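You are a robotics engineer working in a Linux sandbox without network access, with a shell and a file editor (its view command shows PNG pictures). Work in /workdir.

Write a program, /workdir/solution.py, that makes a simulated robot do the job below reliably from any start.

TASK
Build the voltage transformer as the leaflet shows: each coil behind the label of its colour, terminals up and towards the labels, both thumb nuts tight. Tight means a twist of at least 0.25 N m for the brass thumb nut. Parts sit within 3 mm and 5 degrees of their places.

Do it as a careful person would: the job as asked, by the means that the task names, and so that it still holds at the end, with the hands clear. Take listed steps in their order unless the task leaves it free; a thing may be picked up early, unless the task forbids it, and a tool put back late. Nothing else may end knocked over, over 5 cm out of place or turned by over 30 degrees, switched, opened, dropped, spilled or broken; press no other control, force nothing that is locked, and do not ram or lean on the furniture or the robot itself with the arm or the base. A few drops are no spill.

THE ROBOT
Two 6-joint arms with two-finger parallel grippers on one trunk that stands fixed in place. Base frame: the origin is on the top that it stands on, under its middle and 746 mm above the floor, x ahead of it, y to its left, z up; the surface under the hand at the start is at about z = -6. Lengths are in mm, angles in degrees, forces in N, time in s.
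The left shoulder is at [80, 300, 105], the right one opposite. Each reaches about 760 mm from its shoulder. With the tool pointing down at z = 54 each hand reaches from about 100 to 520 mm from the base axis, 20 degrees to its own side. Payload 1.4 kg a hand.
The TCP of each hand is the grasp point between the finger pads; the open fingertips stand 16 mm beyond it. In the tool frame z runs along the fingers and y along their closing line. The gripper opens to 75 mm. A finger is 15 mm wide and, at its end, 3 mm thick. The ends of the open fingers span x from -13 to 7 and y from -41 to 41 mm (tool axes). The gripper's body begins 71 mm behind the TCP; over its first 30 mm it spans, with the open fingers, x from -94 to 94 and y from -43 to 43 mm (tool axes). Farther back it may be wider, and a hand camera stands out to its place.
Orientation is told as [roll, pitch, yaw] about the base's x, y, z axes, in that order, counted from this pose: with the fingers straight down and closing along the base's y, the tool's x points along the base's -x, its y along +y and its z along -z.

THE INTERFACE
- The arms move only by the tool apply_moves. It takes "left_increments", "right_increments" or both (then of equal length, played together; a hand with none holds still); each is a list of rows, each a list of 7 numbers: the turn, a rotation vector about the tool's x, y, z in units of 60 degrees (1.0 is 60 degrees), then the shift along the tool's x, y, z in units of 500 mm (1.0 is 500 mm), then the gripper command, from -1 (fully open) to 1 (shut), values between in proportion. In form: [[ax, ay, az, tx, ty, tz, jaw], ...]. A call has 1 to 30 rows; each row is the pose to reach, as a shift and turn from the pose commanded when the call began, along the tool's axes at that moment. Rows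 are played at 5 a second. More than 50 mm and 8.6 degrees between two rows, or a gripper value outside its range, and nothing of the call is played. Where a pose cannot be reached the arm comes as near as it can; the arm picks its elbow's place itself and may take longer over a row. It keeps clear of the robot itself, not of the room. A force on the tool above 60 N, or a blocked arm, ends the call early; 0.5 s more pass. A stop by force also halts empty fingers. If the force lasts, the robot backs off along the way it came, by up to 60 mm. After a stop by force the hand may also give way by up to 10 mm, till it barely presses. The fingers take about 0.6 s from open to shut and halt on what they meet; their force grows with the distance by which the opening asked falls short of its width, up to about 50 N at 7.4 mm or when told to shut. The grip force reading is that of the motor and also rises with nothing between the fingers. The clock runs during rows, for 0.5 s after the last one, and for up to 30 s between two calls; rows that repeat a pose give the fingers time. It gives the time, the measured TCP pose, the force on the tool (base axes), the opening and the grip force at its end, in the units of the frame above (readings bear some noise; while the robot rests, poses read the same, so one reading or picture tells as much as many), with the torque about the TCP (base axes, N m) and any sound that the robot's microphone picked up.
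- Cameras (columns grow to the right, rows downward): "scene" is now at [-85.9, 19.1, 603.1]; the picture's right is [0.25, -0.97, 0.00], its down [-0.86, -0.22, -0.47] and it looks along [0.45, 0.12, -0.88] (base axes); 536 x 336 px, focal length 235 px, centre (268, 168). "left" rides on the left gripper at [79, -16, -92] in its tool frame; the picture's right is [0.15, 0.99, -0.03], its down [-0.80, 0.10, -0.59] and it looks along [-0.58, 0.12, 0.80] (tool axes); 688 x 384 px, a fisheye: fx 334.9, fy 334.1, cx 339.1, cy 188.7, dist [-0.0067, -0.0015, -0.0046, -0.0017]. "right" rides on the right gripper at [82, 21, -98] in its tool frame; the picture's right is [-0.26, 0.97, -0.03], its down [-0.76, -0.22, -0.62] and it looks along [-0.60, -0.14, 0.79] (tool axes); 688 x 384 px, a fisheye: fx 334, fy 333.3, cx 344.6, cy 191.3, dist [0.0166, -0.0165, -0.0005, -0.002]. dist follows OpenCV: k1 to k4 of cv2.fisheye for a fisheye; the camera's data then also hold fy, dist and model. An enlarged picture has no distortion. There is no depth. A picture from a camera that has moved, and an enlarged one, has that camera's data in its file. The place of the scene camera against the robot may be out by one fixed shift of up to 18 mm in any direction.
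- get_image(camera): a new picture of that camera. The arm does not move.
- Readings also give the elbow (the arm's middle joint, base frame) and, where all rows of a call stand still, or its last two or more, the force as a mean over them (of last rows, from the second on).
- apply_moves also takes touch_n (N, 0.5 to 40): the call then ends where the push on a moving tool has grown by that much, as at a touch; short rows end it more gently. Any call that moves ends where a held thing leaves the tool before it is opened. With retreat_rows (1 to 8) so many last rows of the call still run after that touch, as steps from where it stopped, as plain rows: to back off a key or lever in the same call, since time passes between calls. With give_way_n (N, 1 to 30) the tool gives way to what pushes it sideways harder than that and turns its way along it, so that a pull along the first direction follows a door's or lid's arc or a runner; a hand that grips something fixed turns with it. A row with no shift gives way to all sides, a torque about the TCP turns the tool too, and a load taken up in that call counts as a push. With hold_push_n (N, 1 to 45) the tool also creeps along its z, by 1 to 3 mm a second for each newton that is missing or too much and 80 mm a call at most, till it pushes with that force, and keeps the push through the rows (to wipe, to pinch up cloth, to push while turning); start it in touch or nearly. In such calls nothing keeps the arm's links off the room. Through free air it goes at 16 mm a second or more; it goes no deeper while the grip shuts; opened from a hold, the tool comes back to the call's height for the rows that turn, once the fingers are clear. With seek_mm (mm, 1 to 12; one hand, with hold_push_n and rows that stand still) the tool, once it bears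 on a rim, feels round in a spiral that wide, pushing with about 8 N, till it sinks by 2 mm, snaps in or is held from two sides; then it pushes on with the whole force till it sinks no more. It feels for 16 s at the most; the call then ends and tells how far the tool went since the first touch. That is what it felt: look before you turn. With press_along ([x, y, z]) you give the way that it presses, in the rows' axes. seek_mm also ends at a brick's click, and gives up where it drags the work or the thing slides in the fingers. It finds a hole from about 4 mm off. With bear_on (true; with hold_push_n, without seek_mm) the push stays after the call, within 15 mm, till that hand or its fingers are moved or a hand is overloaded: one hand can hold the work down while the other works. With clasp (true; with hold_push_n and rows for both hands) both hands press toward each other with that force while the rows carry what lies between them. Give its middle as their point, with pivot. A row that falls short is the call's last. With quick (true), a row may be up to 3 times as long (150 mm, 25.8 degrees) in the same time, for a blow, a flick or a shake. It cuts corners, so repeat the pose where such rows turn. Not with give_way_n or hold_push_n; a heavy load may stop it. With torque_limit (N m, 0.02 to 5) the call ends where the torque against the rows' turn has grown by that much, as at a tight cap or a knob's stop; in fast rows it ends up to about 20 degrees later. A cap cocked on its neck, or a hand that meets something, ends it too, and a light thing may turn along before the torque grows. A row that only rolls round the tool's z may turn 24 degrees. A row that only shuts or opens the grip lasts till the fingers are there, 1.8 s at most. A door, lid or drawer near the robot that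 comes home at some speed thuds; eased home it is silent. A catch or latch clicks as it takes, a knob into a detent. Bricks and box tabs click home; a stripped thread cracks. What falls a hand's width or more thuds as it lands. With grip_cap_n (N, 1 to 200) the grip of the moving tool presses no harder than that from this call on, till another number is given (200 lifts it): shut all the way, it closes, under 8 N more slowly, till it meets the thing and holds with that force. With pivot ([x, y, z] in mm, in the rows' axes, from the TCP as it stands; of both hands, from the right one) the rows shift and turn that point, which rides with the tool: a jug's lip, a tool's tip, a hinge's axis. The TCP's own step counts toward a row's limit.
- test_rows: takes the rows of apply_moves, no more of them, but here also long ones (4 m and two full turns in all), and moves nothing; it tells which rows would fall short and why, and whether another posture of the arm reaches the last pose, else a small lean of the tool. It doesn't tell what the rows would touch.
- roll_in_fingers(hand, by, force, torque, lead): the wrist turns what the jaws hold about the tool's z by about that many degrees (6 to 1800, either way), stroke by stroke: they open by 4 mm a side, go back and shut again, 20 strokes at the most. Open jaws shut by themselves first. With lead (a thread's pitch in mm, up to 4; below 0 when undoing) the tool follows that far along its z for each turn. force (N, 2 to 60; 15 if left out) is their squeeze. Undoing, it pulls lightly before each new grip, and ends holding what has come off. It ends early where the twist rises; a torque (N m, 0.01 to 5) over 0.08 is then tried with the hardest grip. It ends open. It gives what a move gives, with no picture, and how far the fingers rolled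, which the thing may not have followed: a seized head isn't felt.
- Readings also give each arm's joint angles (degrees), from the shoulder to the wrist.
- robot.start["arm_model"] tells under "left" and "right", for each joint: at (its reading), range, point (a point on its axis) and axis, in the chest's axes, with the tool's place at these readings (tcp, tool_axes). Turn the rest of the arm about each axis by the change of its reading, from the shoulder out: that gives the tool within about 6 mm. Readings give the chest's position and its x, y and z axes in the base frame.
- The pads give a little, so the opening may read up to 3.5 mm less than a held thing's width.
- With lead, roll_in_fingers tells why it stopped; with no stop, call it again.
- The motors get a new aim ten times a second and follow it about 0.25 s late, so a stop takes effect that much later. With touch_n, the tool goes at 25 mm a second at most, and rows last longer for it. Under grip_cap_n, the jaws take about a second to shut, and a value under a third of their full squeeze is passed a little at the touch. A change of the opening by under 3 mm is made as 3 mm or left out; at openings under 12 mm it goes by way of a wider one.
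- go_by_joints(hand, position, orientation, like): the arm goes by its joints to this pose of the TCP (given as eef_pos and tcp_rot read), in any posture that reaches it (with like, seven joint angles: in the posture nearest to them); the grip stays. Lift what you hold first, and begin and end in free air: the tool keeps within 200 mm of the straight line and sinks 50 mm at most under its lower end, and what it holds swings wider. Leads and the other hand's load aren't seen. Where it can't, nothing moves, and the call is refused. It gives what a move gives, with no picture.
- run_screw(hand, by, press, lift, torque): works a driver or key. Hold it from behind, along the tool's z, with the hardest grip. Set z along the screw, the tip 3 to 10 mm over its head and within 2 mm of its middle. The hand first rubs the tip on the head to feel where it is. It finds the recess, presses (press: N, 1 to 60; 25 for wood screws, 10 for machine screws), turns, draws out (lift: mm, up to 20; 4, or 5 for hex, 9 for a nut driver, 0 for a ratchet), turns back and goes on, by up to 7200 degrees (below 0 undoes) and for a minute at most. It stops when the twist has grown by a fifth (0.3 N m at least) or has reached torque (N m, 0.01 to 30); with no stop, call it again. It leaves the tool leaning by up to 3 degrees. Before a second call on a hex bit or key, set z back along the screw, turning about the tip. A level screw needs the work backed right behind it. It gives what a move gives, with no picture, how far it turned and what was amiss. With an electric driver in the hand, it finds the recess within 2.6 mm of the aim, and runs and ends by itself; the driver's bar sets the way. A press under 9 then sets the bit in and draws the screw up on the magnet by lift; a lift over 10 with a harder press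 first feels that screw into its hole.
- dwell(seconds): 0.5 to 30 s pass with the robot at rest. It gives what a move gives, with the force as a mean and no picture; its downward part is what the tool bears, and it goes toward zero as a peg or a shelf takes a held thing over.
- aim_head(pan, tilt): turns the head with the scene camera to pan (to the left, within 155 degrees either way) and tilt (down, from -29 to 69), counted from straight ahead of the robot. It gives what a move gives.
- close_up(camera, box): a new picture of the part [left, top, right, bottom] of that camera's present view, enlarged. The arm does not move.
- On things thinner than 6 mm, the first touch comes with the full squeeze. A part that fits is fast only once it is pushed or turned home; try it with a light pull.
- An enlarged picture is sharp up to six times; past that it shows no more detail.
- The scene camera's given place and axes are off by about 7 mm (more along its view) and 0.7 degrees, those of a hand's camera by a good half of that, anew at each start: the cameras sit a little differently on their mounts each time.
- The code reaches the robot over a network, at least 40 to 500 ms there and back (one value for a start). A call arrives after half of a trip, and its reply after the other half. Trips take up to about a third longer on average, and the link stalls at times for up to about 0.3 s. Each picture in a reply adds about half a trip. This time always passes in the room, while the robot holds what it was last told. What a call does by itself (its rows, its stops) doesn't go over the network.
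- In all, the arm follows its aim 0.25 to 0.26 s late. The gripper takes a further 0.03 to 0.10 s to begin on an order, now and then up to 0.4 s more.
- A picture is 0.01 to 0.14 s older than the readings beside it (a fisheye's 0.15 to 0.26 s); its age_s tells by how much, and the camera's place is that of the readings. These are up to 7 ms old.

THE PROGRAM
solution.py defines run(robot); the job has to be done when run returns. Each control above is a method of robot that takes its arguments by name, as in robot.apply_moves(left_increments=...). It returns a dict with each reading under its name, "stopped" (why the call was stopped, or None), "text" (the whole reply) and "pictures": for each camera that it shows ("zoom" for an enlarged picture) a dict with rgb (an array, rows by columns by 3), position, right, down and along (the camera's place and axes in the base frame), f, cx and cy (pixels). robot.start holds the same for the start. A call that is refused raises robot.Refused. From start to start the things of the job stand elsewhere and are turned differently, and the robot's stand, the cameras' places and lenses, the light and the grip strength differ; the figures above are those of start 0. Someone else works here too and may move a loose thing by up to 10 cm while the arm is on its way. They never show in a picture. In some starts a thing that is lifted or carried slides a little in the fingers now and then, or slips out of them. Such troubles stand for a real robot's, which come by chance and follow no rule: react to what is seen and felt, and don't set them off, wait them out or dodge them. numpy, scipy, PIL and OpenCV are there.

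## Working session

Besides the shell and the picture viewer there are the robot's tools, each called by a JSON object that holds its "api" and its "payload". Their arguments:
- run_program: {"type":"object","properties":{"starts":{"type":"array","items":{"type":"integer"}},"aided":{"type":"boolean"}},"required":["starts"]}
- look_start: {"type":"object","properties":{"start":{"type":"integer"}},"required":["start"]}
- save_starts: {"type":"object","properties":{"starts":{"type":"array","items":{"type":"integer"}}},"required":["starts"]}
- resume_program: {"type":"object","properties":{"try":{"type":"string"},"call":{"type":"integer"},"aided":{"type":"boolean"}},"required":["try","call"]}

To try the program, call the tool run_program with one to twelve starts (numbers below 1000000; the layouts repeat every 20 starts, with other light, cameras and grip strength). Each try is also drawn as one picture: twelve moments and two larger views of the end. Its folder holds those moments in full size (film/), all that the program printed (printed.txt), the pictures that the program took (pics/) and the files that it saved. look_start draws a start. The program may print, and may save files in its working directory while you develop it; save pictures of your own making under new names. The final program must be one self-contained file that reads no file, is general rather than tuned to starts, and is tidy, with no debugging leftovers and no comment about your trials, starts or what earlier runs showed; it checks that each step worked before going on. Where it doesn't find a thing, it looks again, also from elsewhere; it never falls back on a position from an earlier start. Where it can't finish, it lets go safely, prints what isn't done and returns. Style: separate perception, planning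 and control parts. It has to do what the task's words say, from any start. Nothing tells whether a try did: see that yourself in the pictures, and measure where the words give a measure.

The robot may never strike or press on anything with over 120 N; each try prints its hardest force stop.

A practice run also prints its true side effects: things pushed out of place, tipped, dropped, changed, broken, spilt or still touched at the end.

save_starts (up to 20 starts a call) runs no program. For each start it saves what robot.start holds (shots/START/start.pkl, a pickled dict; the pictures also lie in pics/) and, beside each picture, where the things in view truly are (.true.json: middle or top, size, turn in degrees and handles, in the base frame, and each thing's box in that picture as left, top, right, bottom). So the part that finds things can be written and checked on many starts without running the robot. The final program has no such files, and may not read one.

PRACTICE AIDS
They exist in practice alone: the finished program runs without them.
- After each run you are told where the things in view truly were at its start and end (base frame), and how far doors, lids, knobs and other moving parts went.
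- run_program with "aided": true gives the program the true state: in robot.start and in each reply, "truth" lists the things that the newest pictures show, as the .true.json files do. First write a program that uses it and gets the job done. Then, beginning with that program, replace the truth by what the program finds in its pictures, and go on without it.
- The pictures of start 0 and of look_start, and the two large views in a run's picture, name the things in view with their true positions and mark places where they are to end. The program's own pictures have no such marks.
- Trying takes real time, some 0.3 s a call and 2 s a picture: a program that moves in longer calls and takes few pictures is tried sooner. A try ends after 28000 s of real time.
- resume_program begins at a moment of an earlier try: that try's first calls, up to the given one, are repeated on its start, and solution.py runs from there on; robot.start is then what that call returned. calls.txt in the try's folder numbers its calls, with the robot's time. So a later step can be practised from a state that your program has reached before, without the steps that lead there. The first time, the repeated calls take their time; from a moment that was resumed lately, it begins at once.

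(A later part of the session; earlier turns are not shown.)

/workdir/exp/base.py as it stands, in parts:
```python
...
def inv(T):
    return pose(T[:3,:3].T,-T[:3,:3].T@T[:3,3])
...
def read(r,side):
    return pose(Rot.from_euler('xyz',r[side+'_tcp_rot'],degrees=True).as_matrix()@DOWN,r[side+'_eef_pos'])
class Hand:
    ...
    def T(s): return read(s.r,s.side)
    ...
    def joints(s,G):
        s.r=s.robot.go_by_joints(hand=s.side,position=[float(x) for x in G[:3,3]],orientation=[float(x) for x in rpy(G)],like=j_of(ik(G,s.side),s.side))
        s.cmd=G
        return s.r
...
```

View /tmp/m.png

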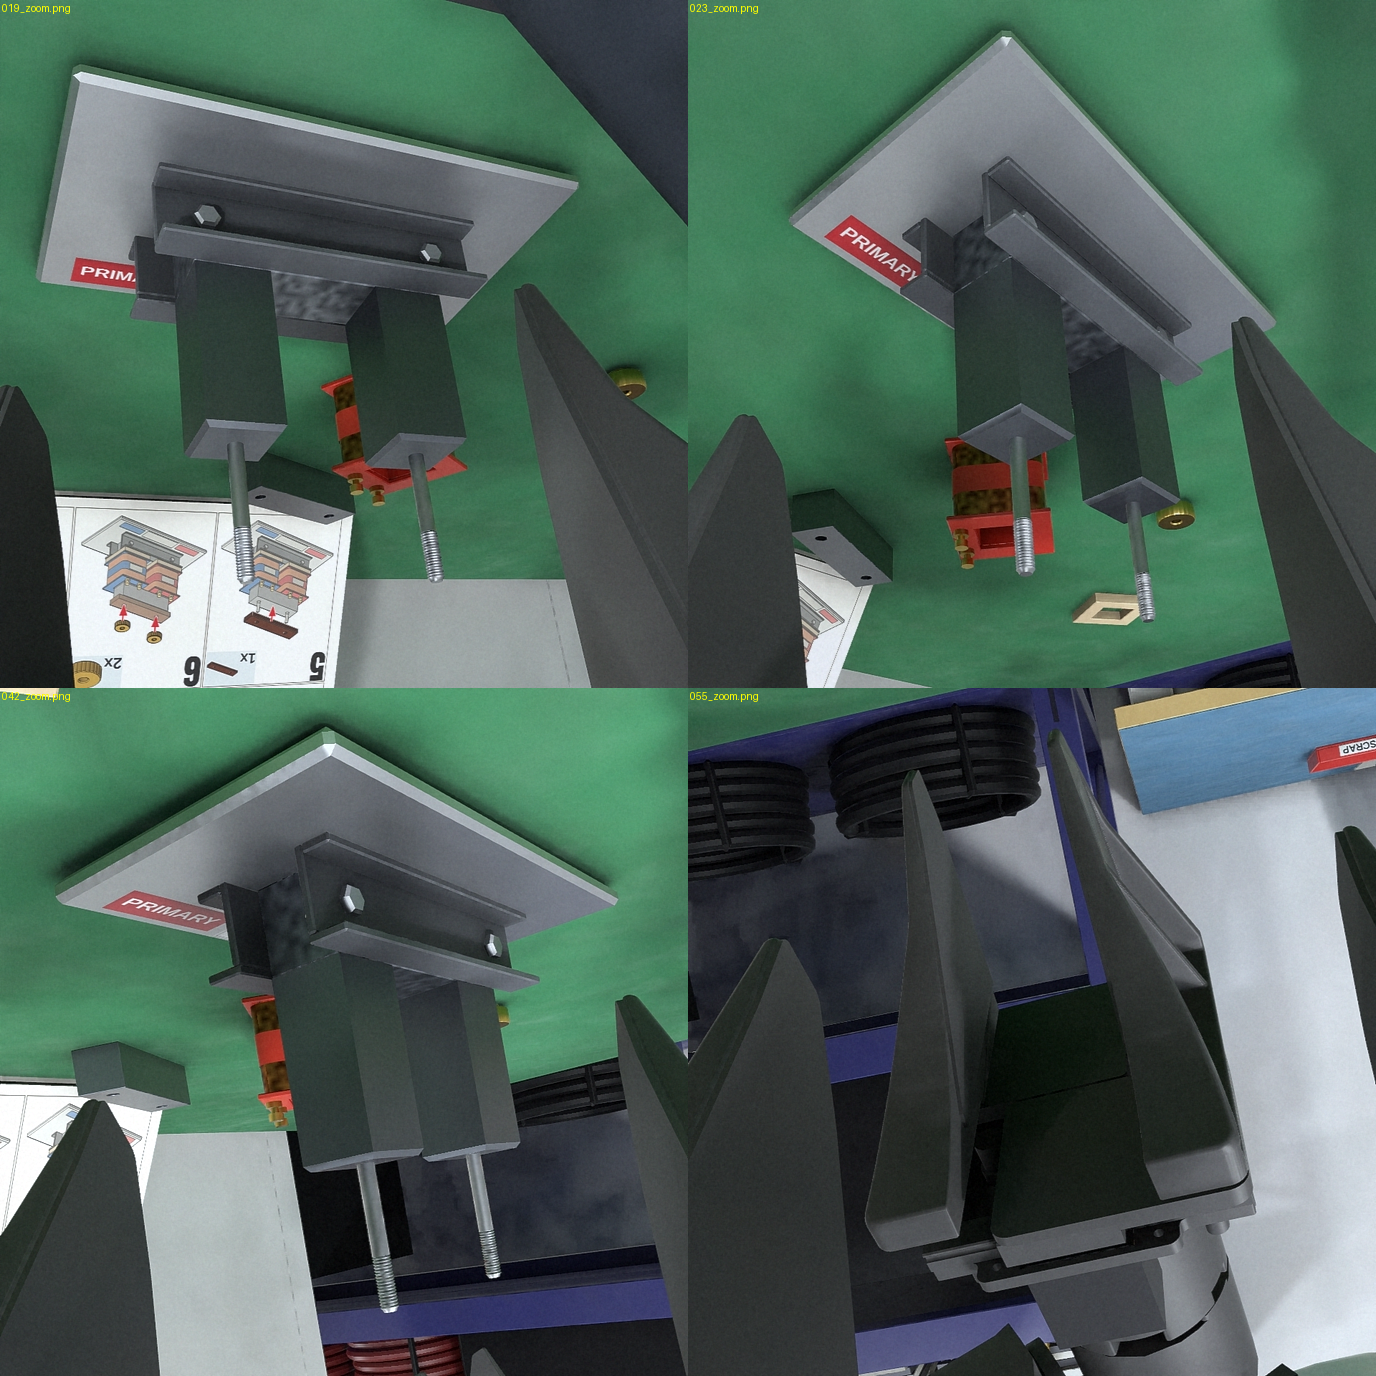

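View /tmp/m2.png

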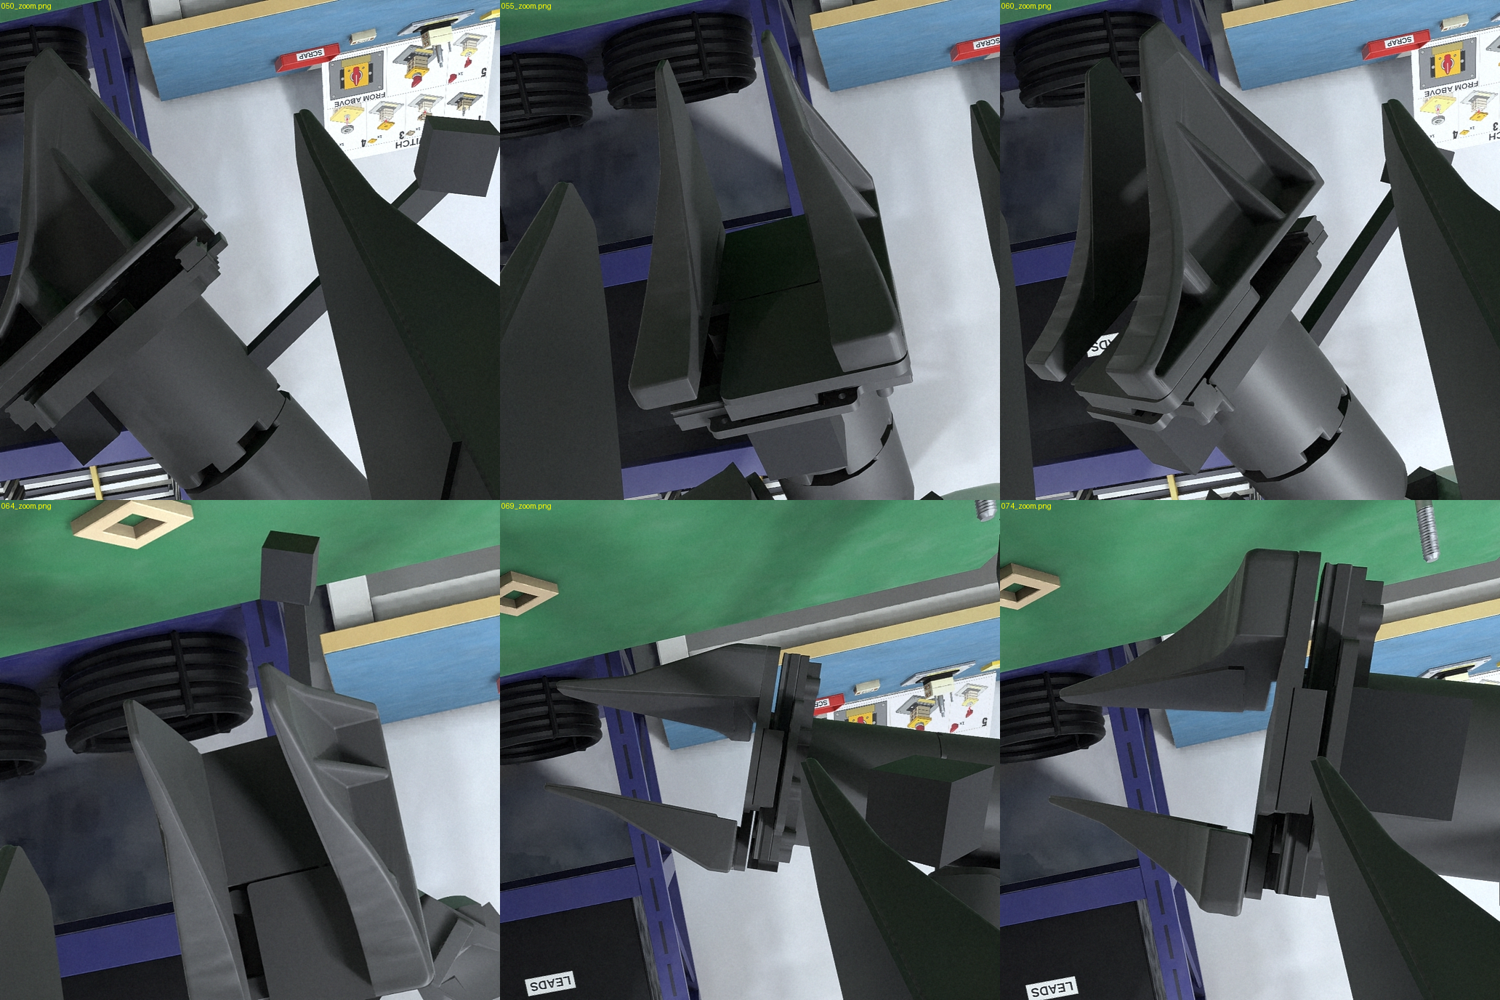

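```bash
cd /workdir; cat > src/a_geometry.py <<'E'
"""Builds the voltage transformer: collars, coils, yoke, clamp bar and thumb nuts, in that order.

Lengths are in mm and angles in degrees. A pose is a 4 x 4 matrix, and a twist is a small change
of pose: a rotation vector followed by a shift.
"""
import itertools
import math
from dataclasses import dataclass, field

import cv2
import numpy as np
from scipy.spatial import ConvexHull
from scipy.spatial.transform import Rotation

# ======================================================================================
# Geometry
# ======================================================================================

X, Y, Z = np.eye(3)
norm = np.linalg.norm


def shift(x=0.0, y=0.0, z=0.0):
    pose = np.eye(4)
    pose[:3, 3] = x, y, z
    return pose


def turn(vector):
    """The pose that turns by a rotation vector."""
    pose = np.eye(4)
    pose[:3, :3] = cv2.Rodrigues(np.radians(np.asarray(vector, float)))[0]
    return pose


def inverse(pose):
    result = np.eye(4)
    result[:3, :3] = pose[:3, :3].T
    result[:3, 3] = -pose[:3, 3] @ pose[:3, :3]
    return result


def carry(pose, points):
    return np.asarray(points, float) @ pose[:3, :3].T + pose[:3, 3]


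def from_twist(twist):
    pose = turn(twist[:3])
    pose[:3, 3] = twist[3:]
    return pose


def to_twist(pose):
    return np.r_[Rotation.from_matrix(pose[:3, :3]).as_rotvec(degrees=True), pose[:3, 3]]


def blend(start, end, share):
    return start @ from_twist(share * to_twist(inverse(start) @ end))


def unit(vectors):
    return vectors / np.maximum(norm(vectors, axis=-1, keepdims=True), 1e-9)


def angle_between(a, b):
    return math.degrees(math.atan2(norm(np.cross(a, b)), np.dot(a, b)))


def heading(vector):
    return math.degrees(math.atan2(vector[1], vector[0]))


def pieces(length, step):
    return max(1, math.ceil(length / step - 1e-6))


class Solid:
    """A convex body, given by its corners."""

    def __init__(self, corners):
        self.corners = np.array(corners, float)
        self.planes = np.unique(ConvexHull(self.corners).equations.round(6), axis=0)

    @classmethod
    def box(cls, xs, ys, zs):
        return cls(list(itertools.product(xs, ys, zs)))

    @classmethod
    def drum(cls, x, y, radius, zs, sides=12):
        angles = np.arange(sides) * 2 * math.pi / sides
        return cls([(x + radius * math.cos(a), y + radius * math.sin(a), z)
                    for a in angles for z in zs])

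    def gap(self, points):
        """How far the points lie outside at least; below zero inside."""
        return (self.planes[:, :3] @ points.T + self.planes[:, 3:]).max(axis=0)

    def hides(self, points, eye, margin):
        """Whether the body, grown by the margin, lies between each point and the eye."""
        near = self.planes[:, :3] @ points.T + self.planes[:, 3:] - margin
        far = (self.planes[:, :3] @ eye + self.planes[:, 3] - margin)[:, None]
        crossing = near / np.where(np.abs(near - far) < 1e-9, 1e-9, near - far)
        enters = np.where(near > 0, np.where(far > 0, 2.0, crossing), 0.0).max(axis=0)
        leaves = np.where((near <= 0) & (far > 0), crossing, 1.0).min(axis=0)
        return enters < leaves


class Shape:
    """A rigid thing: the solids that fill it and points on the edges that a camera sees."""

    def __init__(self, step):
        self.step = step
        self.solids = []
        self.edges = np.zeros((0, 13))  # point, direction, both faces' normals, bevel
        self.pins = np.zeros((0, 4))  # point on an upright axis, radius

    def line(self, start, end, face, other_face, bevel=0.0):
        start, end = np.array(start, float), np.array(end, float)
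        count = pieces(norm(end - start), self.step)
        rows = [np.r_[start + (end - start) * (k + 0.75) / (count + 0.5), unit(end - start),
                      face, other_face, bevel] for k in range(count)]
        self.edges = np.vstack([self.edges, rows])

    def outline(self, xs, ys, z, face=Z, walls=0, bevel=0.0):
        """A level rectangle whose walls look outward (1) or inward (-1), or a painted one (0)."""
        for sign, x, y in zip((-1, 1), xs, ys):
            for start, end, out in (((x, ys[0], z), (x, ys[1], z), X),
                                    ((xs[0], y, z), (xs[1], y, z), Y)):
                self.line(start, end, face, walls * sign * out if walls else face, bevel)

    def block(self, xs, ys, zs, bevel=0.0, top_bevel=None, foot=True):
        self.solids.append(Solid.box(xs, ys, zs))
        self.outline(xs, ys, zs[1], Z, 1, bevel if top_bevel is None else top_bevel)
        if foot:
            self.outline(xs, ys, zs[0], -Z, 1, bevel)
        if zs[1] - zs[0] > 8:
            for (i, x), (j, y) in itertools.product(zip((-1, 1), xs), zip((-1, 1), ys)):
                self.line((x, y, zs[0]), (x, y, zs[1]), i * X, j * Y, bevel)

    def circle(self, x, y, z, radius, face=Z, walls=1, bevel=0.0, count=16):
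        angles = np.arange(count) * 2 * math.pi / count
        outs = np.c_[np.cos(angles), np.sin(angles), np.zeros(count)]
        rows = [np.r_[radius * out + (x, y, z), np.cross(Z, out), face,
                      walls * out if walls else face, bevel] for out in outs]
        self.edges = np.vstack([self.edges, rows])

    def pin(self, x, y, radius, zs):
        self.solids.append(Solid.drum(x, y, radius, zs))
        heights = np.linspace(zs[0] + 1.5, zs[1] - 1.5, pieces(zs[1] - zs[0], 0.7 * self.step))
        self.pins = np.vstack([self.pins, [(x, y, z, radius) for z in heights]])

    @property
    def corners(self):
        return np.vstack([solid.corners for solid in self.solids])

    def seen_from(self, eye):
        """Points on the edges in sight, the edges' directions and how unsharp they are."""
        point, direction, first, second = (self.edges[:, k:k + 3] for k in (0, 3, 6, 9))
        bevel = self.edges[:, 12]
        sight = unit(eye - point)
        a, b = (first * sight).sum(axis=1), (second * sight).sum(axis=1)
        crease = (a > 0) & (b > 0)
        share = np.where(crease, 0.5, (a > b) == (a + b > 0))[:, None]
        point = point - bevel[:, None] * (share * first + (1 - share) * second)
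        facing = np.maximum(a, b) > 0.05
        probes = self.edges[facing, :3] + 0.1 * (first + second)[facing]

        axis, radius = self.pins[:, :3], self.pins[:, 3:]
        level = (eye - axis) * (1, 1, 0)
        lean = np.minimum(radius / np.maximum(norm(level, axis=1, keepdims=True), 1e-6), 1.0)
        flanks = np.vstack([axis + radius * (lean * unit(level) + side * np.sqrt(1 - lean ** 2)
                                             * np.cross(Z, unit(level))) for side in (-1, 1)])
        points = np.vstack([point[facing], flanks])
        directions = np.vstack([direction[facing], np.tile(Z, (len(flanks), 1))])
        blurs = np.r_[np.where(crease, 0.6, 0.15)[facing] * bevel[facing], np.zeros(len(flanks))]
        probes = np.vstack([probes, flanks])
        free = ~np.any([solid.hides(probes, eye, -0.05) for solid in self.solids], axis=0)
        return points[free], directions[free], blurs[free]

E
cat > src/d_vision.py <<'E'

# ======================================================================================
# Perception: fitting a shape to the edges in a picture
# ======================================================================================

def camera_pose(picture):
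    left, _, right = np.linalg.svd(
        np.column_stack([picture["right"], picture["down"], picture["along"]]))
    pose = shift(*picture["position"])
    pose[:3, :3] = left @ right
    return pose


class View:
    """A picture without distortion. Points are given in the camera's frame."""

    def __init__(self, picture):
        self.rgb = np.asarray(picture["rgb"], np.float32)
        self.focal = picture["f"]
        self.centre = np.array([picture["cx"], picture["cy"]]) - 0.5
        self.size = np.array(self.rgb.shape[1::-1])
        self.told_pose = camera_pose(picture)
        self.tones = 100 * np.log(cv2.GaussianBlur(self.rgb, (0, 0), 0.7) + 60)

    def project(self, points):
        return self.focal * points[..., :2] / np.maximum(points[..., 2:], 1.0) + self.centre

    def holds(self, pixels, border=2):
        return ((pixels >= border) & (pixels <= self.size - 1 - border)).all(axis=-1)

    @staticmethod
    def sample(image, pixels):
        return cv2.remap(image, pixels.astype(np.float32), None, cv2.INTER_LINEAR,
                         borderMode=cv2.BORDER_REPLICATE)

    def edge_field(self, scale):
        """In the shrunk picture: each edge's doubled angle as a vector of length up to one."""
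        small = cv2.resize(self.tones, None, fx=scale, fy=scale, interpolation=cv2.INTER_AREA)
        small = cv2.GaussianBlur(small, (0, 0), 0.8)
        dx, dy = (cv2.Sobel(small, cv2.CV_32F, *order, scale=0.125) for order in ((1, 0), (0, 1)))
        xx, yy, xy = (dx * dx).sum(axis=2), (dy * dy).sum(axis=2), (dx * dy).sum(axis=2)
        return np.dstack([xx - yy, 2 * xy]) / (xx + yy + 9.0)[..., None]

    def edges_across(self, pixels, normals, reach):
        """Along each normal: the offsets of the colour steps there, and their strengths."""
        offsets = np.arange(-reach - 2, reach + 3)
        spots = pixels[:, None] + offsets[None, :, None] * normals[:, None]
        along = (normals[:, ::-1] * (1, -1))[:, None]
        profile = np.mean([self.sample(self.tones, spots + k * along) for k in (-3, -1.5, 0, 1.5, 3)],
                          axis=0)
        slope = norm(profile[:, 2:] - profile[:, :-2], axis=2) / 2
        before, here, after = slope[:, :-2], slope[:, 1:-1], slope[:, 2:]
        floor = max(1.0, 3.0 * np.percentile(slope, 20))
        peak = (here > before) & (here >= after) & (here > min(floor, 2.5))
        fine = 0.5 * (before - after) / np.minimum(before - 2 * here + after, -1e-6)
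        return offsets[2:-2] + np.where(peak, fine, 0.0), np.where(peak, here, 0.0)


@dataclass
class Fit:
    pose: np.ndarray  # of the thing, in the camera's frame
    information: np.ndarray  # inverse covariance of a twist of that pose, by the picture alone
    support: float  # share of the expected edge points that were found
    count: int  # number of edge points expected


class Tracker:
    """Fits one shape to one view. Screens are (solid, pose, margin) that may hide it."""

    def __init__(self, view, shape, screens=()):
        self.view, self.shape, self.screens = view, shape, screens

    def unhidden(self, points):
        free = (points[:, 2] > 20) & self.view.holds(self.view.project(points), 4)
        for solid, pose, margin in self.screens:
            back = inverse(pose)
            free &= ~solid.hides(carry(back, points), back[:3, 3], margin)
        return free

    def expect(self, pose):
        """The pixels of the edge points in sight, their normals, their spread in pixels and how
        they move along their normals with a twist of the pose."""
        local, directions, blurs = self.shape.seen_from(inverse(pose)[:3, 3])
        keep = self.unhidden(carry(pose, local))
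        local, directions, blurs = local[keep], directions[keep] @ pose[:3, :3].T, blurs[keep]
        points = carry(pose, local)
        pixels = self.view.project(points)
        tangents = self.view.project(points + directions) - pixels
        zoom = self.view.focal / points[:, 2]
        normals = unit(tangents)[:, ::-1] * (1, -1)
        pull = np.c_[normals, -(normals * points[:, :2]).sum(axis=1) / points[:, 2]]
        pull = zoom[:, None] * pull @ pose[:3, :3]
        slopes = np.c_[np.radians(np.cross(local, pull)), pull]
        spread = np.hypot(0.4, zoom * np.hypot(0.06, blurs))
        keep = norm(tangents, axis=1) > 0.25 * zoom
        return pixels[keep], normals[keep], spread[keep], slopes[keep]

    def search(self, poses, reach, keep=3):
        """Slides each pose across the picture by up to reach mm; gives the best matches."""
        middle = self.shape.corners.mean(axis=0)
        zoom = self.view.focal / carry(poses[0], middle)[2]
        scale = min(1.0, 1 / (0.45 * self.shape.step * zoom))
        span = math.ceil(reach * zoom * scale)
        edge_field = np.pad(self.view.edge_field(scale), ((span + 1,) * 2, (span + 1,) * 2, (0, 0)))
        found = []
        for pose in poses:
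            pixels, normals, _, _ = self.expect(pose)
            if len(pixels) < 12:
                continue
            cells = np.round((pixels + 0.5) * scale - 0.5).astype(int) + 1
            low, high = cells.min(axis=0), cells.max(axis=0) + 1
            pattern = np.zeros((*(high - low)[::-1], 2), np.float32)
            doubled = np.c_[normals[:, 0] ** 2 - normals[:, 1] ** 2, 2 * normals.prod(axis=1)]
            np.add.at(pattern, tuple((cells - low).T[::-1]), doubled)
            window = edge_field[low[1]:high[1] + 2 * span, low[0]:high[0] + 2 * span]
            _, score, _, spot = cv2.minMaxLoc(cv2.matchTemplate(window, pattern, cv2.TM_CCORR))
            slide = (np.array(spot) - span) / scale * carry(pose, middle)[2] / self.view.focal
            found.append((score / (len(pixels) + 10), shift(*slide) @ pose))
        return [pose for _, pose in sorted(found, key=lambda item: -item[0])[:keep]]

    def refine(self, pose, expected, covariance, widths=(2.0, 1.4, 1.0, 0.6, 0.3, 0.15, 0, 0)):
        """Draws the pose onto the nearest edges, from widths (mm) away, held by what is expected."""
        prior = np.linalg.inv(covariance)
        fit = Fit(pose, np.zeros((6, 6)), 0.0, 0)
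        for width in widths:
            pixels, normals, spread, slopes = self.expect(pose)
            if len(pixels) < 12:
                return Fit(pose, np.zeros((6, 6)), 0.0, len(pixels))
            spread = np.hypot(spread, width * self.view.focal / norm(pose[:3, 3]))
            offsets, strengths = self.view.edges_across(
                pixels, normals, int(3 + 2.5 * np.percentile(spread, 80)))
            worth = strengths / (strengths + 4.0)
            away = to_twist(inverse(expected) @ pose)
            change, rows = np.zeros(6), np.arange(len(pixels))
            for _ in range(4):
                misses = (offsets - (slopes @ change)[:, None]) / spread[:, None]
                merit = worth / (1 + misses ** 2 / 4) ** 2
                best = merit.argmax(axis=1)
                weighted = slopes.T * merit[rows, best] / spread ** 2 / 4
                information = weighted @ slopes
                change = np.linalg.solve(information + prior,
                                         weighted @ offsets[rows, best] - prior @ away)
            pose = pose @ from_twist(change)
            hits = (strengths[rows, best] > 0) & (np.abs(misses[rows, best]) < 2.2)
            fit = Fit(pose, information, hits.mean(), len(pixels))
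        return fit

E
cat > exp/dims.py <<'E'
import sys,pickle
exec(open('src/a_geometry.py').read()); exec(open('src/d_vision.py').read())
np.set_printoptions(precision=2,suppress=True,linewidth=200)
def pm(a): return (-a,a)
def core(p):
    s=Shape(4.0)
    s.block(pm(95),pm(55),(0,p['pz']),p['pb'])
    for sg in (-1,1):
        ys=sorted((sg*p['lw'],sg*p['ry']))
        s.block(pm(p['rx']),ys,(p['rz']-p['rt'],p['rz']),0.4)
        s.block(pm(p['rx']),sorted((sg*p['lw'],sg*p['ry2'])),(p['pz'],p['pz']+p['rt']),0.4,foot=False)
        s.solids.append(Solid.box(pm(p['rx']),sorted((sg*14,sg*17)),(p['pz'],p['rz'])))
        x=sg*p['sx']
        s.block((x-p['lw'],x+p['lw']),pm(p['lw']),(p['rz'],p['lz']),0,p['lb'],foot=False)
        s.pin(x,0,p['sr'],(p['lz'],p['sz']))
        s.circle(x,0,p['sz'],p['sr'],bevel=0.8,count=8)
        s.outline(sorted((sg*p['ax'],sg*p['bx'])),(-p['by'],-p['ay']),p['pz']+0.2)
    s.solids.append(Solid.box(pm(49),pm(14),(6,p['rz'])))
    return s
def collar(p):
    s=Shape(2.5); s.block(pm(27),pm(27),(0,p['h']),p['b']); s.outline(pm(p['i']),pm(p['i']),p['h'],Z,-1,p['b']); return s
def yoke(p):
    s=Shape(3); s.block(pm(49),pm(p['w']),(0,p['h']),p['b'])
    for sg in(-1,1): s.circle(sg*p['sx'],0,p['h'],p['r'],walls=0)
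    return s
def bar(p):
    s=Shape(3); s.block(pm(56),pm(p['w']),(0,p['h']),p['b'])
    for sg in(-1,1): s.circle(sg*p['sx'],0,p['h'],p['r'],walls=0)
    return s
def nut(p):
    s=Shape(1.5); s.pin(0,0,p['R'],(0,p['h'])); s.circle(0,0,p['h'],p['r'],walls=0,count=48); s.circle(0,0,p['h'],p['ri'],walls=0,count=20)
    s.circle(0,0,0,p['R'],-Z,1,0.8,count=40)
    return s
def coil(p):
    s=Shape(3); s.block(pm(28),pm(28),(0,p['t']),p['b']); s.block(pm(28),pm(28),(p['h']-p['t'],p['h']),p['b'])
    s.outline(pm(p['i']),pm(p['i']),p['h'],Z,-1,p['b']); s.solids.append(Solid.box(pm(25),pm(25),(2,p['h']-2)))
    for sg in(-1,1):
        s.solids.append(Solid.drum(sg*p['tx'],-p['ty'],3,(p['h'],p['tz'])));s.circle(sg*p['tx'],-p['ty'],p['tz'],p['tr'],count=10)
    return s
M={'transformer core':(core,dict(pz=6,pb=1.5,lw=14,ry=28,ry2=28,rx=62,rz=36,rt=3,sx=35,lz=100,lb=1.5,sr=3,sz=150,ax=45,bx=85,ay=36,by=50)),
 'pressboard collar':(collar,dict(h=9,b=.5,i=15)),'iron yoke':(yoke,dict(w=14,h=26,b=.5,sx=35,r=4)),'clamp bar':(bar,dict(w=13,h=9,b=.5,sx=35,r=4)),
 'brass thumb nut':(nut,dict(R=12.8,h=13,r=12,ri=4)),'coil':(coil,dict(t=2.5,b=.5,h=52,i=15,tx=13,ty=22,tz=62,tr=3.3))}
def draw(view,tr,pose,img=None,col=(255,0,255)):
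    img=view.rgb.astype(np.uint8).copy() if img is None else img
    for u,v in tr.expect(pose)[0]: cv2.circle(img,(int(u*16),int(v*16)),14,col,-1,cv2.LINE_AA,4)
    return img
def tile(ims,cols,fn,size=None):
    h=max(i.shape[0] for i in ims);w=max(i.shape[1] for i in ims)
    W=np.zeros((h*((len(ims)+cols-1)//cols),w*cols,3),np.uint8)
    for k,i in enumerate(ims): W[k//cols*h:k//cols*h+i.shape[0],k%cols*w:k%cols*w+i.shape[1]]=i
    if size: W=cv2.resize(W,None,fx=size/W.shape[1],fy=size/W.shape[1],interpolation=cv2.INTER_AREA)
    cv2.imwrite(fn,W[...,::-1])
if __name__=='__main__':
    name=sys.argv[1]
    log=sum((pickle.load(open(f'runs/{r}/log.pkl','rb')) for r in ('005_start11','006_start11')),[])
    mk,p=M[name]; items=[]
    for e in log:
        if name not in e['name']: continue
        t=e['truth'];v=View(e['Z']);W=shift(*t['centre'][:2],t['foot_top_z'][0])@turn(Z*t['yaw'])
        T0=inverse(v.told_pose)@W;tr=Tracker(v,mk(p))
        cov=np.diag([5,5,5,20,20,20.])**2
        if 'nut' in name: cov[2,2]=.01
        c=tr.search([shift(*(T0[:3,3]*k))@T0@turn(Z*a) for a in (-6,-3,0,3,6) for k in(-.04,0,.04)],30,5)
        f=max((tr.refine(x,T0,cov,(3,3,2,2,1.4,1,1,.6,.6,.3,.3)) for x in c),key=lambda f:f.support)
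        items.append([e,v,T0,f.pose,cov,W])
    keys=[k for k in p if k not in sys.argv[2:]]
    counts=[];mode=['rec',0];pc=pieces
    def pieces(l,s):
        if mode[0]=='rec': counts.append(pc(l,s));return counts[-1]
        mode[1]+=1;return counts[(mode[1]-1)%len(counts)]
    mk(p);mode[0]='play'
    for width in (2,2,2,1.5,1.5,1,1,1,.6,.6,.3,.3,.15,.15,0,0,0):
        sh=mk(p);H=np.eye(len(keys))*.1;g=np.zeros(len(keys))
        alts=[mk({**p,k:p[k]+1e-5}) for k in keys]
        for it in items:
            e,v,T0,pose,cov,W=it;tr=Tracker(v,sh);pose=it[3]=tr.refine(pose,T0,cov,(width,)).pose
            px,n,sp,J=tr.expect(pose);sp=np.hypot(sp,width*v.focal/norm(pose[:3,3]))
            try: K=np.column_stack([((Tracker(v,a).expect(pose)[0]-px)*n).sum(1)/1e-5 for a in alts])
            except ValueError: continue
            off,st=v.edges_across(px,n,int(3+2.5*sp.max()));mer=st/(st+4)/(1+(off/sp[:,None])**2/4)**2;b=mer.argmax(1);r=np.arange(len(b))
            w=mer[r,b]/sp**2;A=np.c_[J,K];HH=A.T*w@A;gg=A.T*w@off[r,b];HH[:6,:6]+=np.linalg.inv(cov)
            S=HH[6:,:6]@np.linalg.inv(HH[:6,:6]);H+=HH[6:,6:]-S@HH[:6,6:];g+=gg[6:]-S@gg[:6]
        d=np.linalg.solve(H,g)
        for k,x in zip(keys,d):p[k]+=x
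    print({k:(round(float(p[k]),2),round(float(s),2)) for k,s in zip(keys,np.sqrt(np.diag(np.linalg.inv(H))))})
    ims=[];out=[]
    for e,v,T0,pose,cov,W in items:
        tr=Tracker(v,mk(p));f=tr.refine(pose,T0,cov,(0,0))
        print(e['side'],round(f.support,2),f.count,to_twist(T0@inverse(f.pose)),np.sqrt(np.diag(np.linalg.inv(f.information+np.linalg.inv(cov)))))
        if e['side']!='scene': ims.append(draw(v,tr,f.pose))
    tile(ims[:6],3,'/tmp/m.png',1650)
E
python3 exp/dims.py 'transformer core'
```

```text
{'pz': (2.72, 0.04), 'pb': (-0.37, 0.04), 'lw': (13.99, 0.01), 'ry': (28.08, 0.02), 'ry2': (27.07, 0.02), 'rx': (62.97, 0.03), 'rz': (33.39, 0.03), 'rt': (2.47, 0.02), 'sx': (34.96, 0.01), 'lz': (94.78, 0.05), 'lb': (-0.59, 0.06), 'sr': (2.89, 0.01), 'sz': (144.75, 0.06), 'ax': (42.05, 0.15), 'bx': (81.14, 0.07), 'ay': (34.73, 0.05), 'by': (50.75, 0.05)}
scene 0.76 596 [ 0.82 -0.07  0.19 11.84 -1.25 -6.9 ] [0.09 0.06 0.07 0.12 0.24 0.51]
left 0.83 608 [-1.54  0.36  3.06 -4.49 -6.01 -6.83] [0.06 0.06 0.05 0.11 0.1  0.16]
left 0.89 603 [-1.67  0.41  2.98 -4.39 -6.01 -5.56] [0.06 0.05 0.04 0.09 0.1  0.12]
left 0.84 574 [ 0.89  0.41  3.21  1.42  0.2  -8.85] [0.03 0.07 0.04 0.17 0.06 0.15]
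right 0.9 611 [ -1.48  -1.03  -0.36   0.3  -10.09   5.49] [0.07 0.03 0.05 0.06 0.13 0.09]
right 0.87 609 [-0.94 -1.68 -1.03  1.58 -9.27  4.89] [0.05 0.06 0.04 0.11 0.08 0.12]
right 0.77 515 [ 0.59 -1.89 -0.8   1.72 -5.5   2.44] [0.03 0.06 0.03 0.16 0.04 0.13]
right 0.8 619 [ 1.28 -1.11 -0.26  1.3  -4.78  1.09] [0.04 0.06 0.04 0.2  0.09 0.1 ]
right 0.87 386 [ 0.59 -1.12 -0.57  0.29 -7.7  -0.9 ] [0.02 0.07 0.04 0.28 0.04 0.07]
right 0.81 584 [-1.22 -1.09 -0.56 -1.35 -9.25  2.12] [0.05 0.05 0.05 0.19 0.12 0.08]
```

View /tmp/m.png

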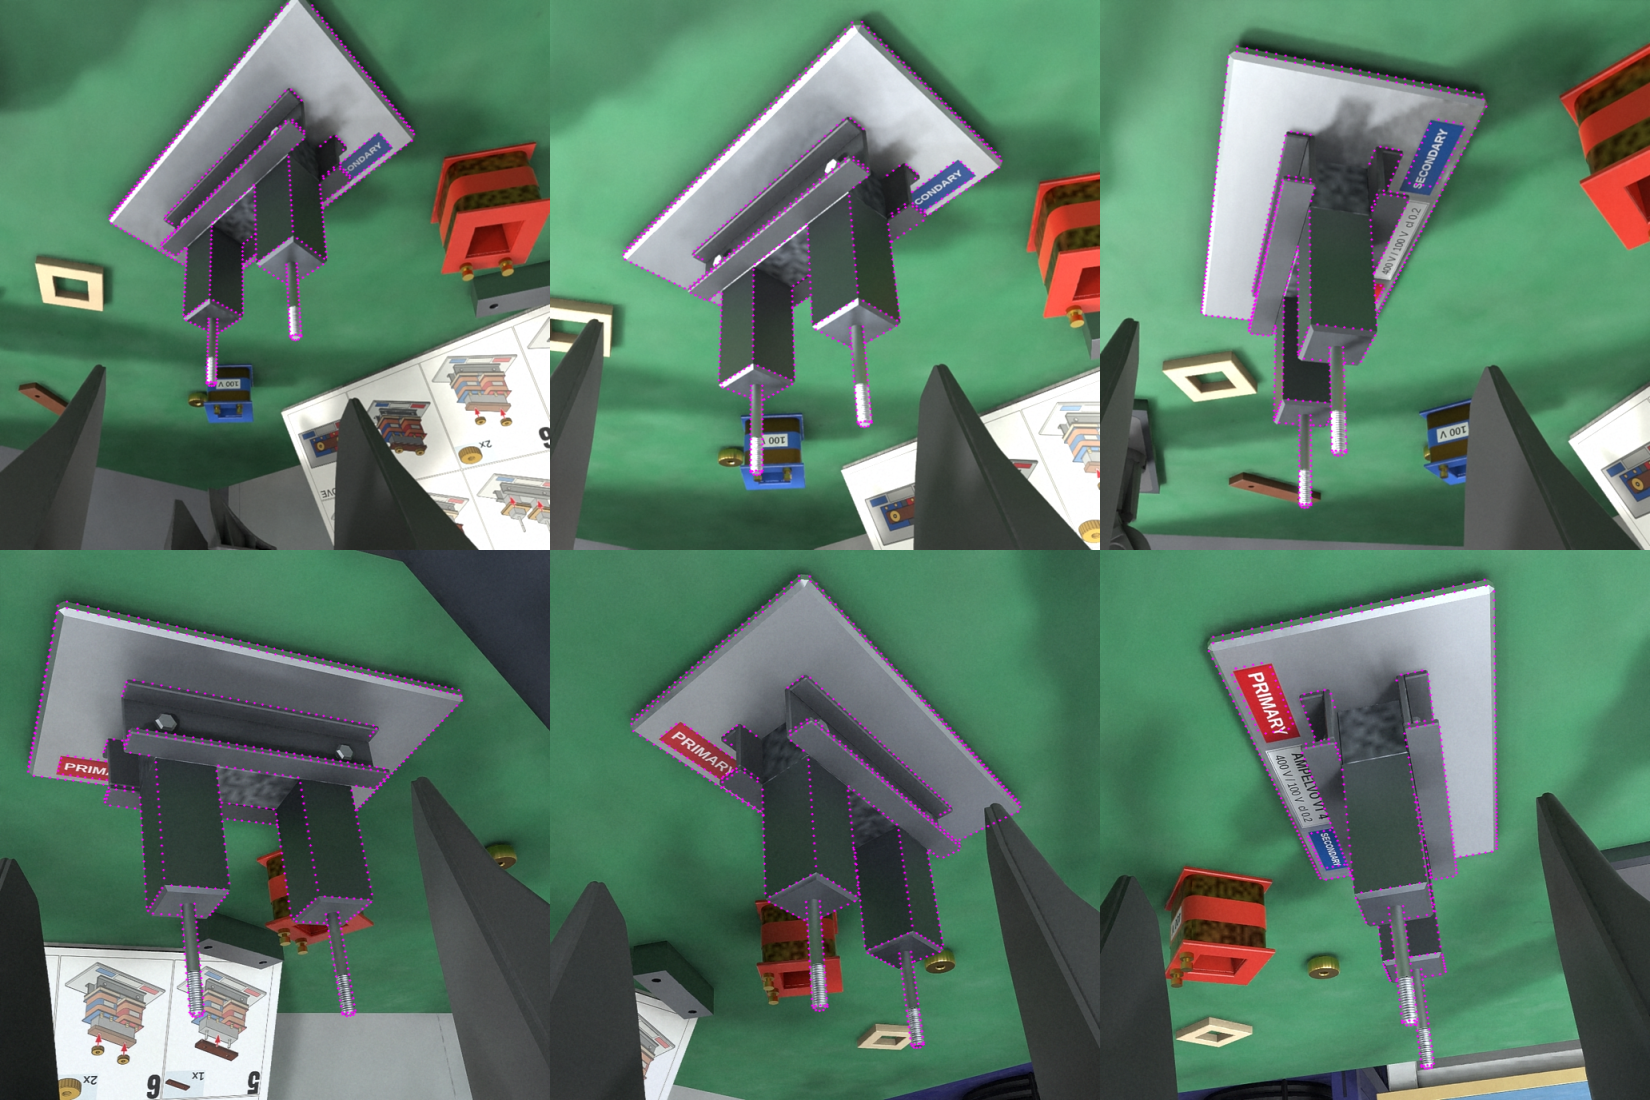

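```bash
cd /workdir; python3 - <<'E'
s=open('src/a_geometry.py').read()
a=s.index('    def outline(');b=s.index('    def pin(')
s=s[:a]+'''    def outline(self, xs, ys, z, faces=(TOP, TOP), bevel=0.0):
        """A level rectangle between two faces."""
        for sign, x, y in zip((-1, 1), xs, ys):
            for start, end, out in (((x, ys[0], z), (x, ys[1], z), sign * X),
                                    ((xs[0], y, z), (xs[1], y, z), sign * Y)):
                self.line(start, end, *(a * out + b * Z for a, b in faces), bevel)

    def circle(self, x, y, z, radius, faces=(TOP, TOP), bevel=0.0, count=16):
        """A level circle between two faces."""
        angles = np.arange(count) * 2 * math.pi / count
        rows = [np.r_[radius * out + (x, y, z), np.cross(Z, out),
                      np.ravel([a * out + b * Z for a, b in faces]), bevel]
                for out in np.c_[np.cos(angles), np.sin(angles), np.zeros(count)]]
        self.edges = np.vstack([self.edges, rows])

    def uprights(self, xs, ys, zs, bevel=0.0):
        for (i, x), (j, y) in itertools.product(zip((-1, 1), xs), zip((-1, 1), ys)):
            self.line((x, y, zs[0]), (x, y, zs[1]), i * X, j * Y, bevel)

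    def block(self, xs, ys, zs, bevel):
        self.solids.append(Solid.box(xs, ys, zs))
        self.outline(xs, ys, zs[1], (TOP, WALL), bevel)
        self.outline(xs, ys, zs[0], (BOTTOM, WALL), bevel)
        if zs[1] - zs[0] > 8:
            self.uprights(xs, ys, zs, bevel)

    def chamfered_block(self, xs, ys, zs, chamfer):
        inner_xs, inner_ys = ((low + chamfer, high - chamfer) for low, high in (xs, ys))
        shoulder = zs[1] - chamfer
        self.solids.append(Solid([*itertools.product(xs, ys, (zs[0], shoulder)),
                                  *itertools.product(inner_xs, inner_ys, zs[1:])]))
        self.outline(inner_xs, inner_ys, zs[1], (TOP, SLOPE))
        self.outline(xs, ys, shoulder, (SLOPE, WALL))

'''+s[b:]
s=s.replace('''class Shape:''','''# A face beside a level edge, by the outward and the upward part of its normal.
TOP, BOTTOM, WALL, INNER_WALL, SLOPE = (0, 1), (0, -1), (1, 0), (-1, 0), (0.707, 0.707)


class Shape:''')
open('src/a_geometry.py','w').write(s)
s=open('exp/dims.py').read()
s=s.replace("s.block(pm(95),pm(55),(0,p['pz']),p['pb'])","s.chamfered_block(pm(95),pm(55),(0,p['pz']),p['pb']); s.outline(pm(95),pm(55),0,(BOTTOM,WALL),p['pb2'])")
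s=s.replace(",0.4,foot=False)",",0.4)").replace("s.block((x-p['lw'],x+p['lw']),pm(p['lw']),(p['rz'],p['lz']),0,p['lb'],foot=False)","s.chamfered_block((x-p['lw'],x+p['lw']),pm(p['lw']),(p['rz'],p['lz']),p['lb']); s.uprights((x-p['lw'],x+p['lw']),pm(p['lw']),(p['rz'],p['lz']-2))")
s=s.replace("p['sr'],bevel=0.8","p['sr'],(TOP,WALL),bevel=0.8").replace(",Z,-1,",",(TOP,INNER_WALL),").replace(",walls=0","").replace(",-Z,1,0.8",",(BOTTOM,WALL),0.8")
s=s.replace("pz=6,pb=1.5,lw=14,ry=28,ry2=28,rx=62,rz=36,rt=3,sx=35,lz=100,lb=1.5,sr=3,sz=150,ax=45,bx=85,ay=36,by=50","pz=8,pb=2,pb2=2,lw=14,ry=28,ry2=28,rx=63,rz=38.5,rt=2.5,sx=35,lz=102,lb=2,sr=3,sz=150,ax=42,bx=81,ay=34.7,by=50.7")
open('exp/dims.py','w').write(s)
E
python3 exp/dims.py 'transformer core' sz | cut -c1-420; for n in 'pressboard collar' 'iron yoke' 'clamp bar' 'brass thumb nut' coil; do python3 exp/dims.py "$n" | cut -c1-220; cp /tmp/m.png "/tmp/d_${n##* }.png"; done; python3 - <<'E'
from PIL import Image
W=Image.new('RGB',(1650,1100))
for k,(n,i) in enumerate((('collar',0),('yoke',0),('bar',0),('nut',0),('coil',0),('coil',2))):
    W.paste(Image.open(f'/tmp/d_{n}.png').crop((i*550,0,i*550+550,550)),(k%3*550,k//3*550))
W.save('/tmp/m.png')
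E
```

```text
{'pz': (10.39, 0.04), 'pb': (2.08, 0.01), 'pb2': (5.87, 0.09), 'lw': (13.99, 0.01), 'ry': (28.06, 0.02), 'ry2': (26.93, 0.02), 'rx': (63.06, 0.03), 'rz': (38.84, 0.04), 'rt': (2.3, 0.02), 'sx': (34.9, 0.01), 'lz': (102.0, 0.04), 'lb': (1.83, 0.01), 'sr': (2.88, 0.01), 'ax': (38.07, 0.06), 'bx': (81.72, 0.03), 'ay': (33.06, 0.02), 'by': (48.8, 0.02)}
scene 0.82 776 [ 0.58  0.34  0.13  7.   -6.36 -7.13] [0.07 0.05 0.06 0.08 0.17 0.37]
left 0.9 729 [-1.44  0.25  3.   -4.09 -0.96 -7.86] [0.05 0.05 0.04 0.07 0.08 0.12]
left 0.92 694 [-1.65  0.34  2.97 -4.15 -1.23 -7.59] [0.05 0.04 0.04 0.07 0.08 0.1 ]
left 0.87 725 [  0.68   0.39   3.19   1.44   3.72 -10.55] [0.02 0.05 0.03 0.12 0.04 0.1 ]
right 0.93 702 [-1.71 -1.   -0.45  0.81 -6.46  3.93] [0.05 0.03 0.04 0.05 0.1  0.07]
right 0.9 722 [-0.96 -1.66 -1.    1.99 -4.67  2.84] [0.04 0.05 0.03 0.09 0.06 0.09]
right 0.88 667 [ 0.35 -1.82 -0.78  2.02 -1.97  0.82] [0.02 0.04 0.02 0.11 0.03 0.08]
right 0.9 712 [ 1.12 -1.07 -0.19  1.97 -0.26  0.18] [0.03 0.03 0.03 0.12 0.06 0.05]
right 0.9 446 [ 0.65 -1.1  -0.52  1.14 -2.36  0.01] [0.02 0.05 0.04 0.2  0.03 0.05]
right 0.95 666 [-1.34 -1.01 -0.61 -0.8  -4.62  2.33] [0.03 0.03 0.04 0.12 0.08 0.05]
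{'h': (7.73, 3.16), 'b': (-0.18, 3.16), 'i': (14.65, 3.16)}
scene 0.97 148 [ 0.43  0.3   0.08  8.1  -7.81 -9.04] [0.27 0.18 0.17 1.15 0.21 1.07]
scene 1.0 180 [ 0.68  0.3  -0.24  6.5  -5.05 -8.31] [0.48 0.45 0.16 0.4  0.29 1.09]
left 1.0 116 [ -0.92  -0.1    1.97   1.5   -0.45 -13.52] [0.41 0.26 0.2  0.27 0.1  0.39]
left 0.91 140 [  0.26   0.12   2.34   0.12   1.94 -13.25] [0.17 0.29 0.14 0.08 0.19 0.28]
left 1.0 148 [ -1.61  -0.54   1.49   2.01  -2.94 -13.  ] [0.22 0.16 0.1  0.14 0.06 0.21]
{'w': (14.02, 0.03), 'h': (25.77, 0.1), 'b': (0.15, 0.07), 'sx': (35.0, 0.03), 'r': (3.51, 0.01)}
scene 0.98 188 [  0.28   0.44   0.17   5.78 -10.53 -11.08] [0.24 0.22 0.16 0.78 0.74 1.15]
left 0.96 188 [ -1.63  -0.23   2.15  -2.17  -1.16 -12.21] [0.15 0.17 0.09 0.14 0.12 0.22]
left 0.99 169 [  0.11   0.31   2.81  -0.67   5.39 -10.2 ] [0.15 0.27 0.17 0.11 0.13 0.21]
left 0.97 146 [ -2.    -1.36   0.98   1.06  -4.94 -14.44] [0.33 0.13 0.06 0.2  0.15 0.25]
{'w': (12.37, 3.16), 'h': (7.92, 3.16), 'b': (-1.21, 3.16), 'sx': (35.37, 3.16), 'r': (3.6, 3.16)}
scene 0.43 173 [  5.1   -6.61   4.24  84.45  37.22 -43.66] [ 1.49  4.98  0.44 20.    1.59 19.94]
right 0.99 91 [ -2.68  -0.14   1.47  -4.45 -12.9    0.59] [1.03 0.4  0.17 0.51 0.26 0.74]
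right 0.98 132 [-1.48  0.41  1.08 -6.06 -6.55  2.87] [1.41 0.45 0.14 0.63 0.36 0.92]
right 1.0 164 [-0.21 -1.06 -0.26  2.3  -3.04  0.23] [0.71 0.61 0.44 0.07 0.22 0.27]
{'R': (12.8, 0.2), 'h': (9.8, 0.15), 'r': (12.08, 0.19), 'ri': (3.04, 0.05)}
scene 0.81 113 [ -2.44   1.96  -1.16 -14.46 -49.24 -10.15] [0.7  0.7  0.1  1.19 1.12 2.32]
scene 0.8 113 [ 1.18 -0.16  0.1  15.18  1.95 -0.5 ] [0.72 0.62 0.1  2.05 0.13 2.38]
left 0.87 111 [-1.76  1.09  1.23 -2.05 -5.57 -6.97] [0.39 0.38 0.1  0.27 0.1  0.37]
left 0.83 112 [ 0.29  1.56  1.84 -3.28 -0.06 -7.3 ] [0.43 0.39 0.1  0.24 0.22 0.43]
left 0.82 112 [-0.48  0.5   0.58 -2.17 -0.67 -5.52] [0.48 0.48 0.1  0.17 0.27 0.42]
right 0.84 112 [ 0.39 -1.27 -1.57  2.16 -0.68  6.58] [0.4  0.43 0.1  0.26 0.13 0.36]
right 0.83 112 [-1.34  0.01 -0.17 -2.28 -5.87  6.57] [0.4  0.38 0.1  0.27 0.13 0.37]
right 0.88 112 [ 0.92 -0.32 -0.3  -1.79 -0.49  6.4 ] [0.41 0.4  0.1  0.06 0.27 0.34]
{'t': (-0.01, 0.07), 'b': (-0.67, 0.06), 'h': (48.12, 0.13), 'i': (14.57, 0.03), 'tx': (12.9, 0.02), 'ty': (21.97, 0.03), 'tz': (59.69, 0.12), 'tr': (3.52, 0.01)}
scene 0.99 247 [ 0.72  0.52 -0.3   4.99 -4.88 -3.48] [0.15 0.18 0.18 0.57 0.32 0.88]
scene 0.98 252 [  0.24  -0.24   0.11  15.03 -10.34  -5.04] [0.16 0.14 0.17 0.32 0.64 0.93]
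left 0.95 212 [-0.6   1.08  2.74 -2.41 -0.25 -8.22] [0.11 0.14 0.13 0.1  0.12 0.18]
right 0.99 251 [-0.87 -0.72 -0.17 -0.87 -4.28  3.86] [0.08 0.09 0.1  0.1  0.1  0.2 ]
right 0.96 211 [-0.8  -0.52  0.32 -0.66 -2.2   4.96] [0.08 0.1  0.1  0.08 0.12 0.18]
right 0.98 213 [ 0.59 -1.13 -0.55  0.54 -0.75  3.18] [0.11 0.09 0.11 0.12 0.08 0.16]
```

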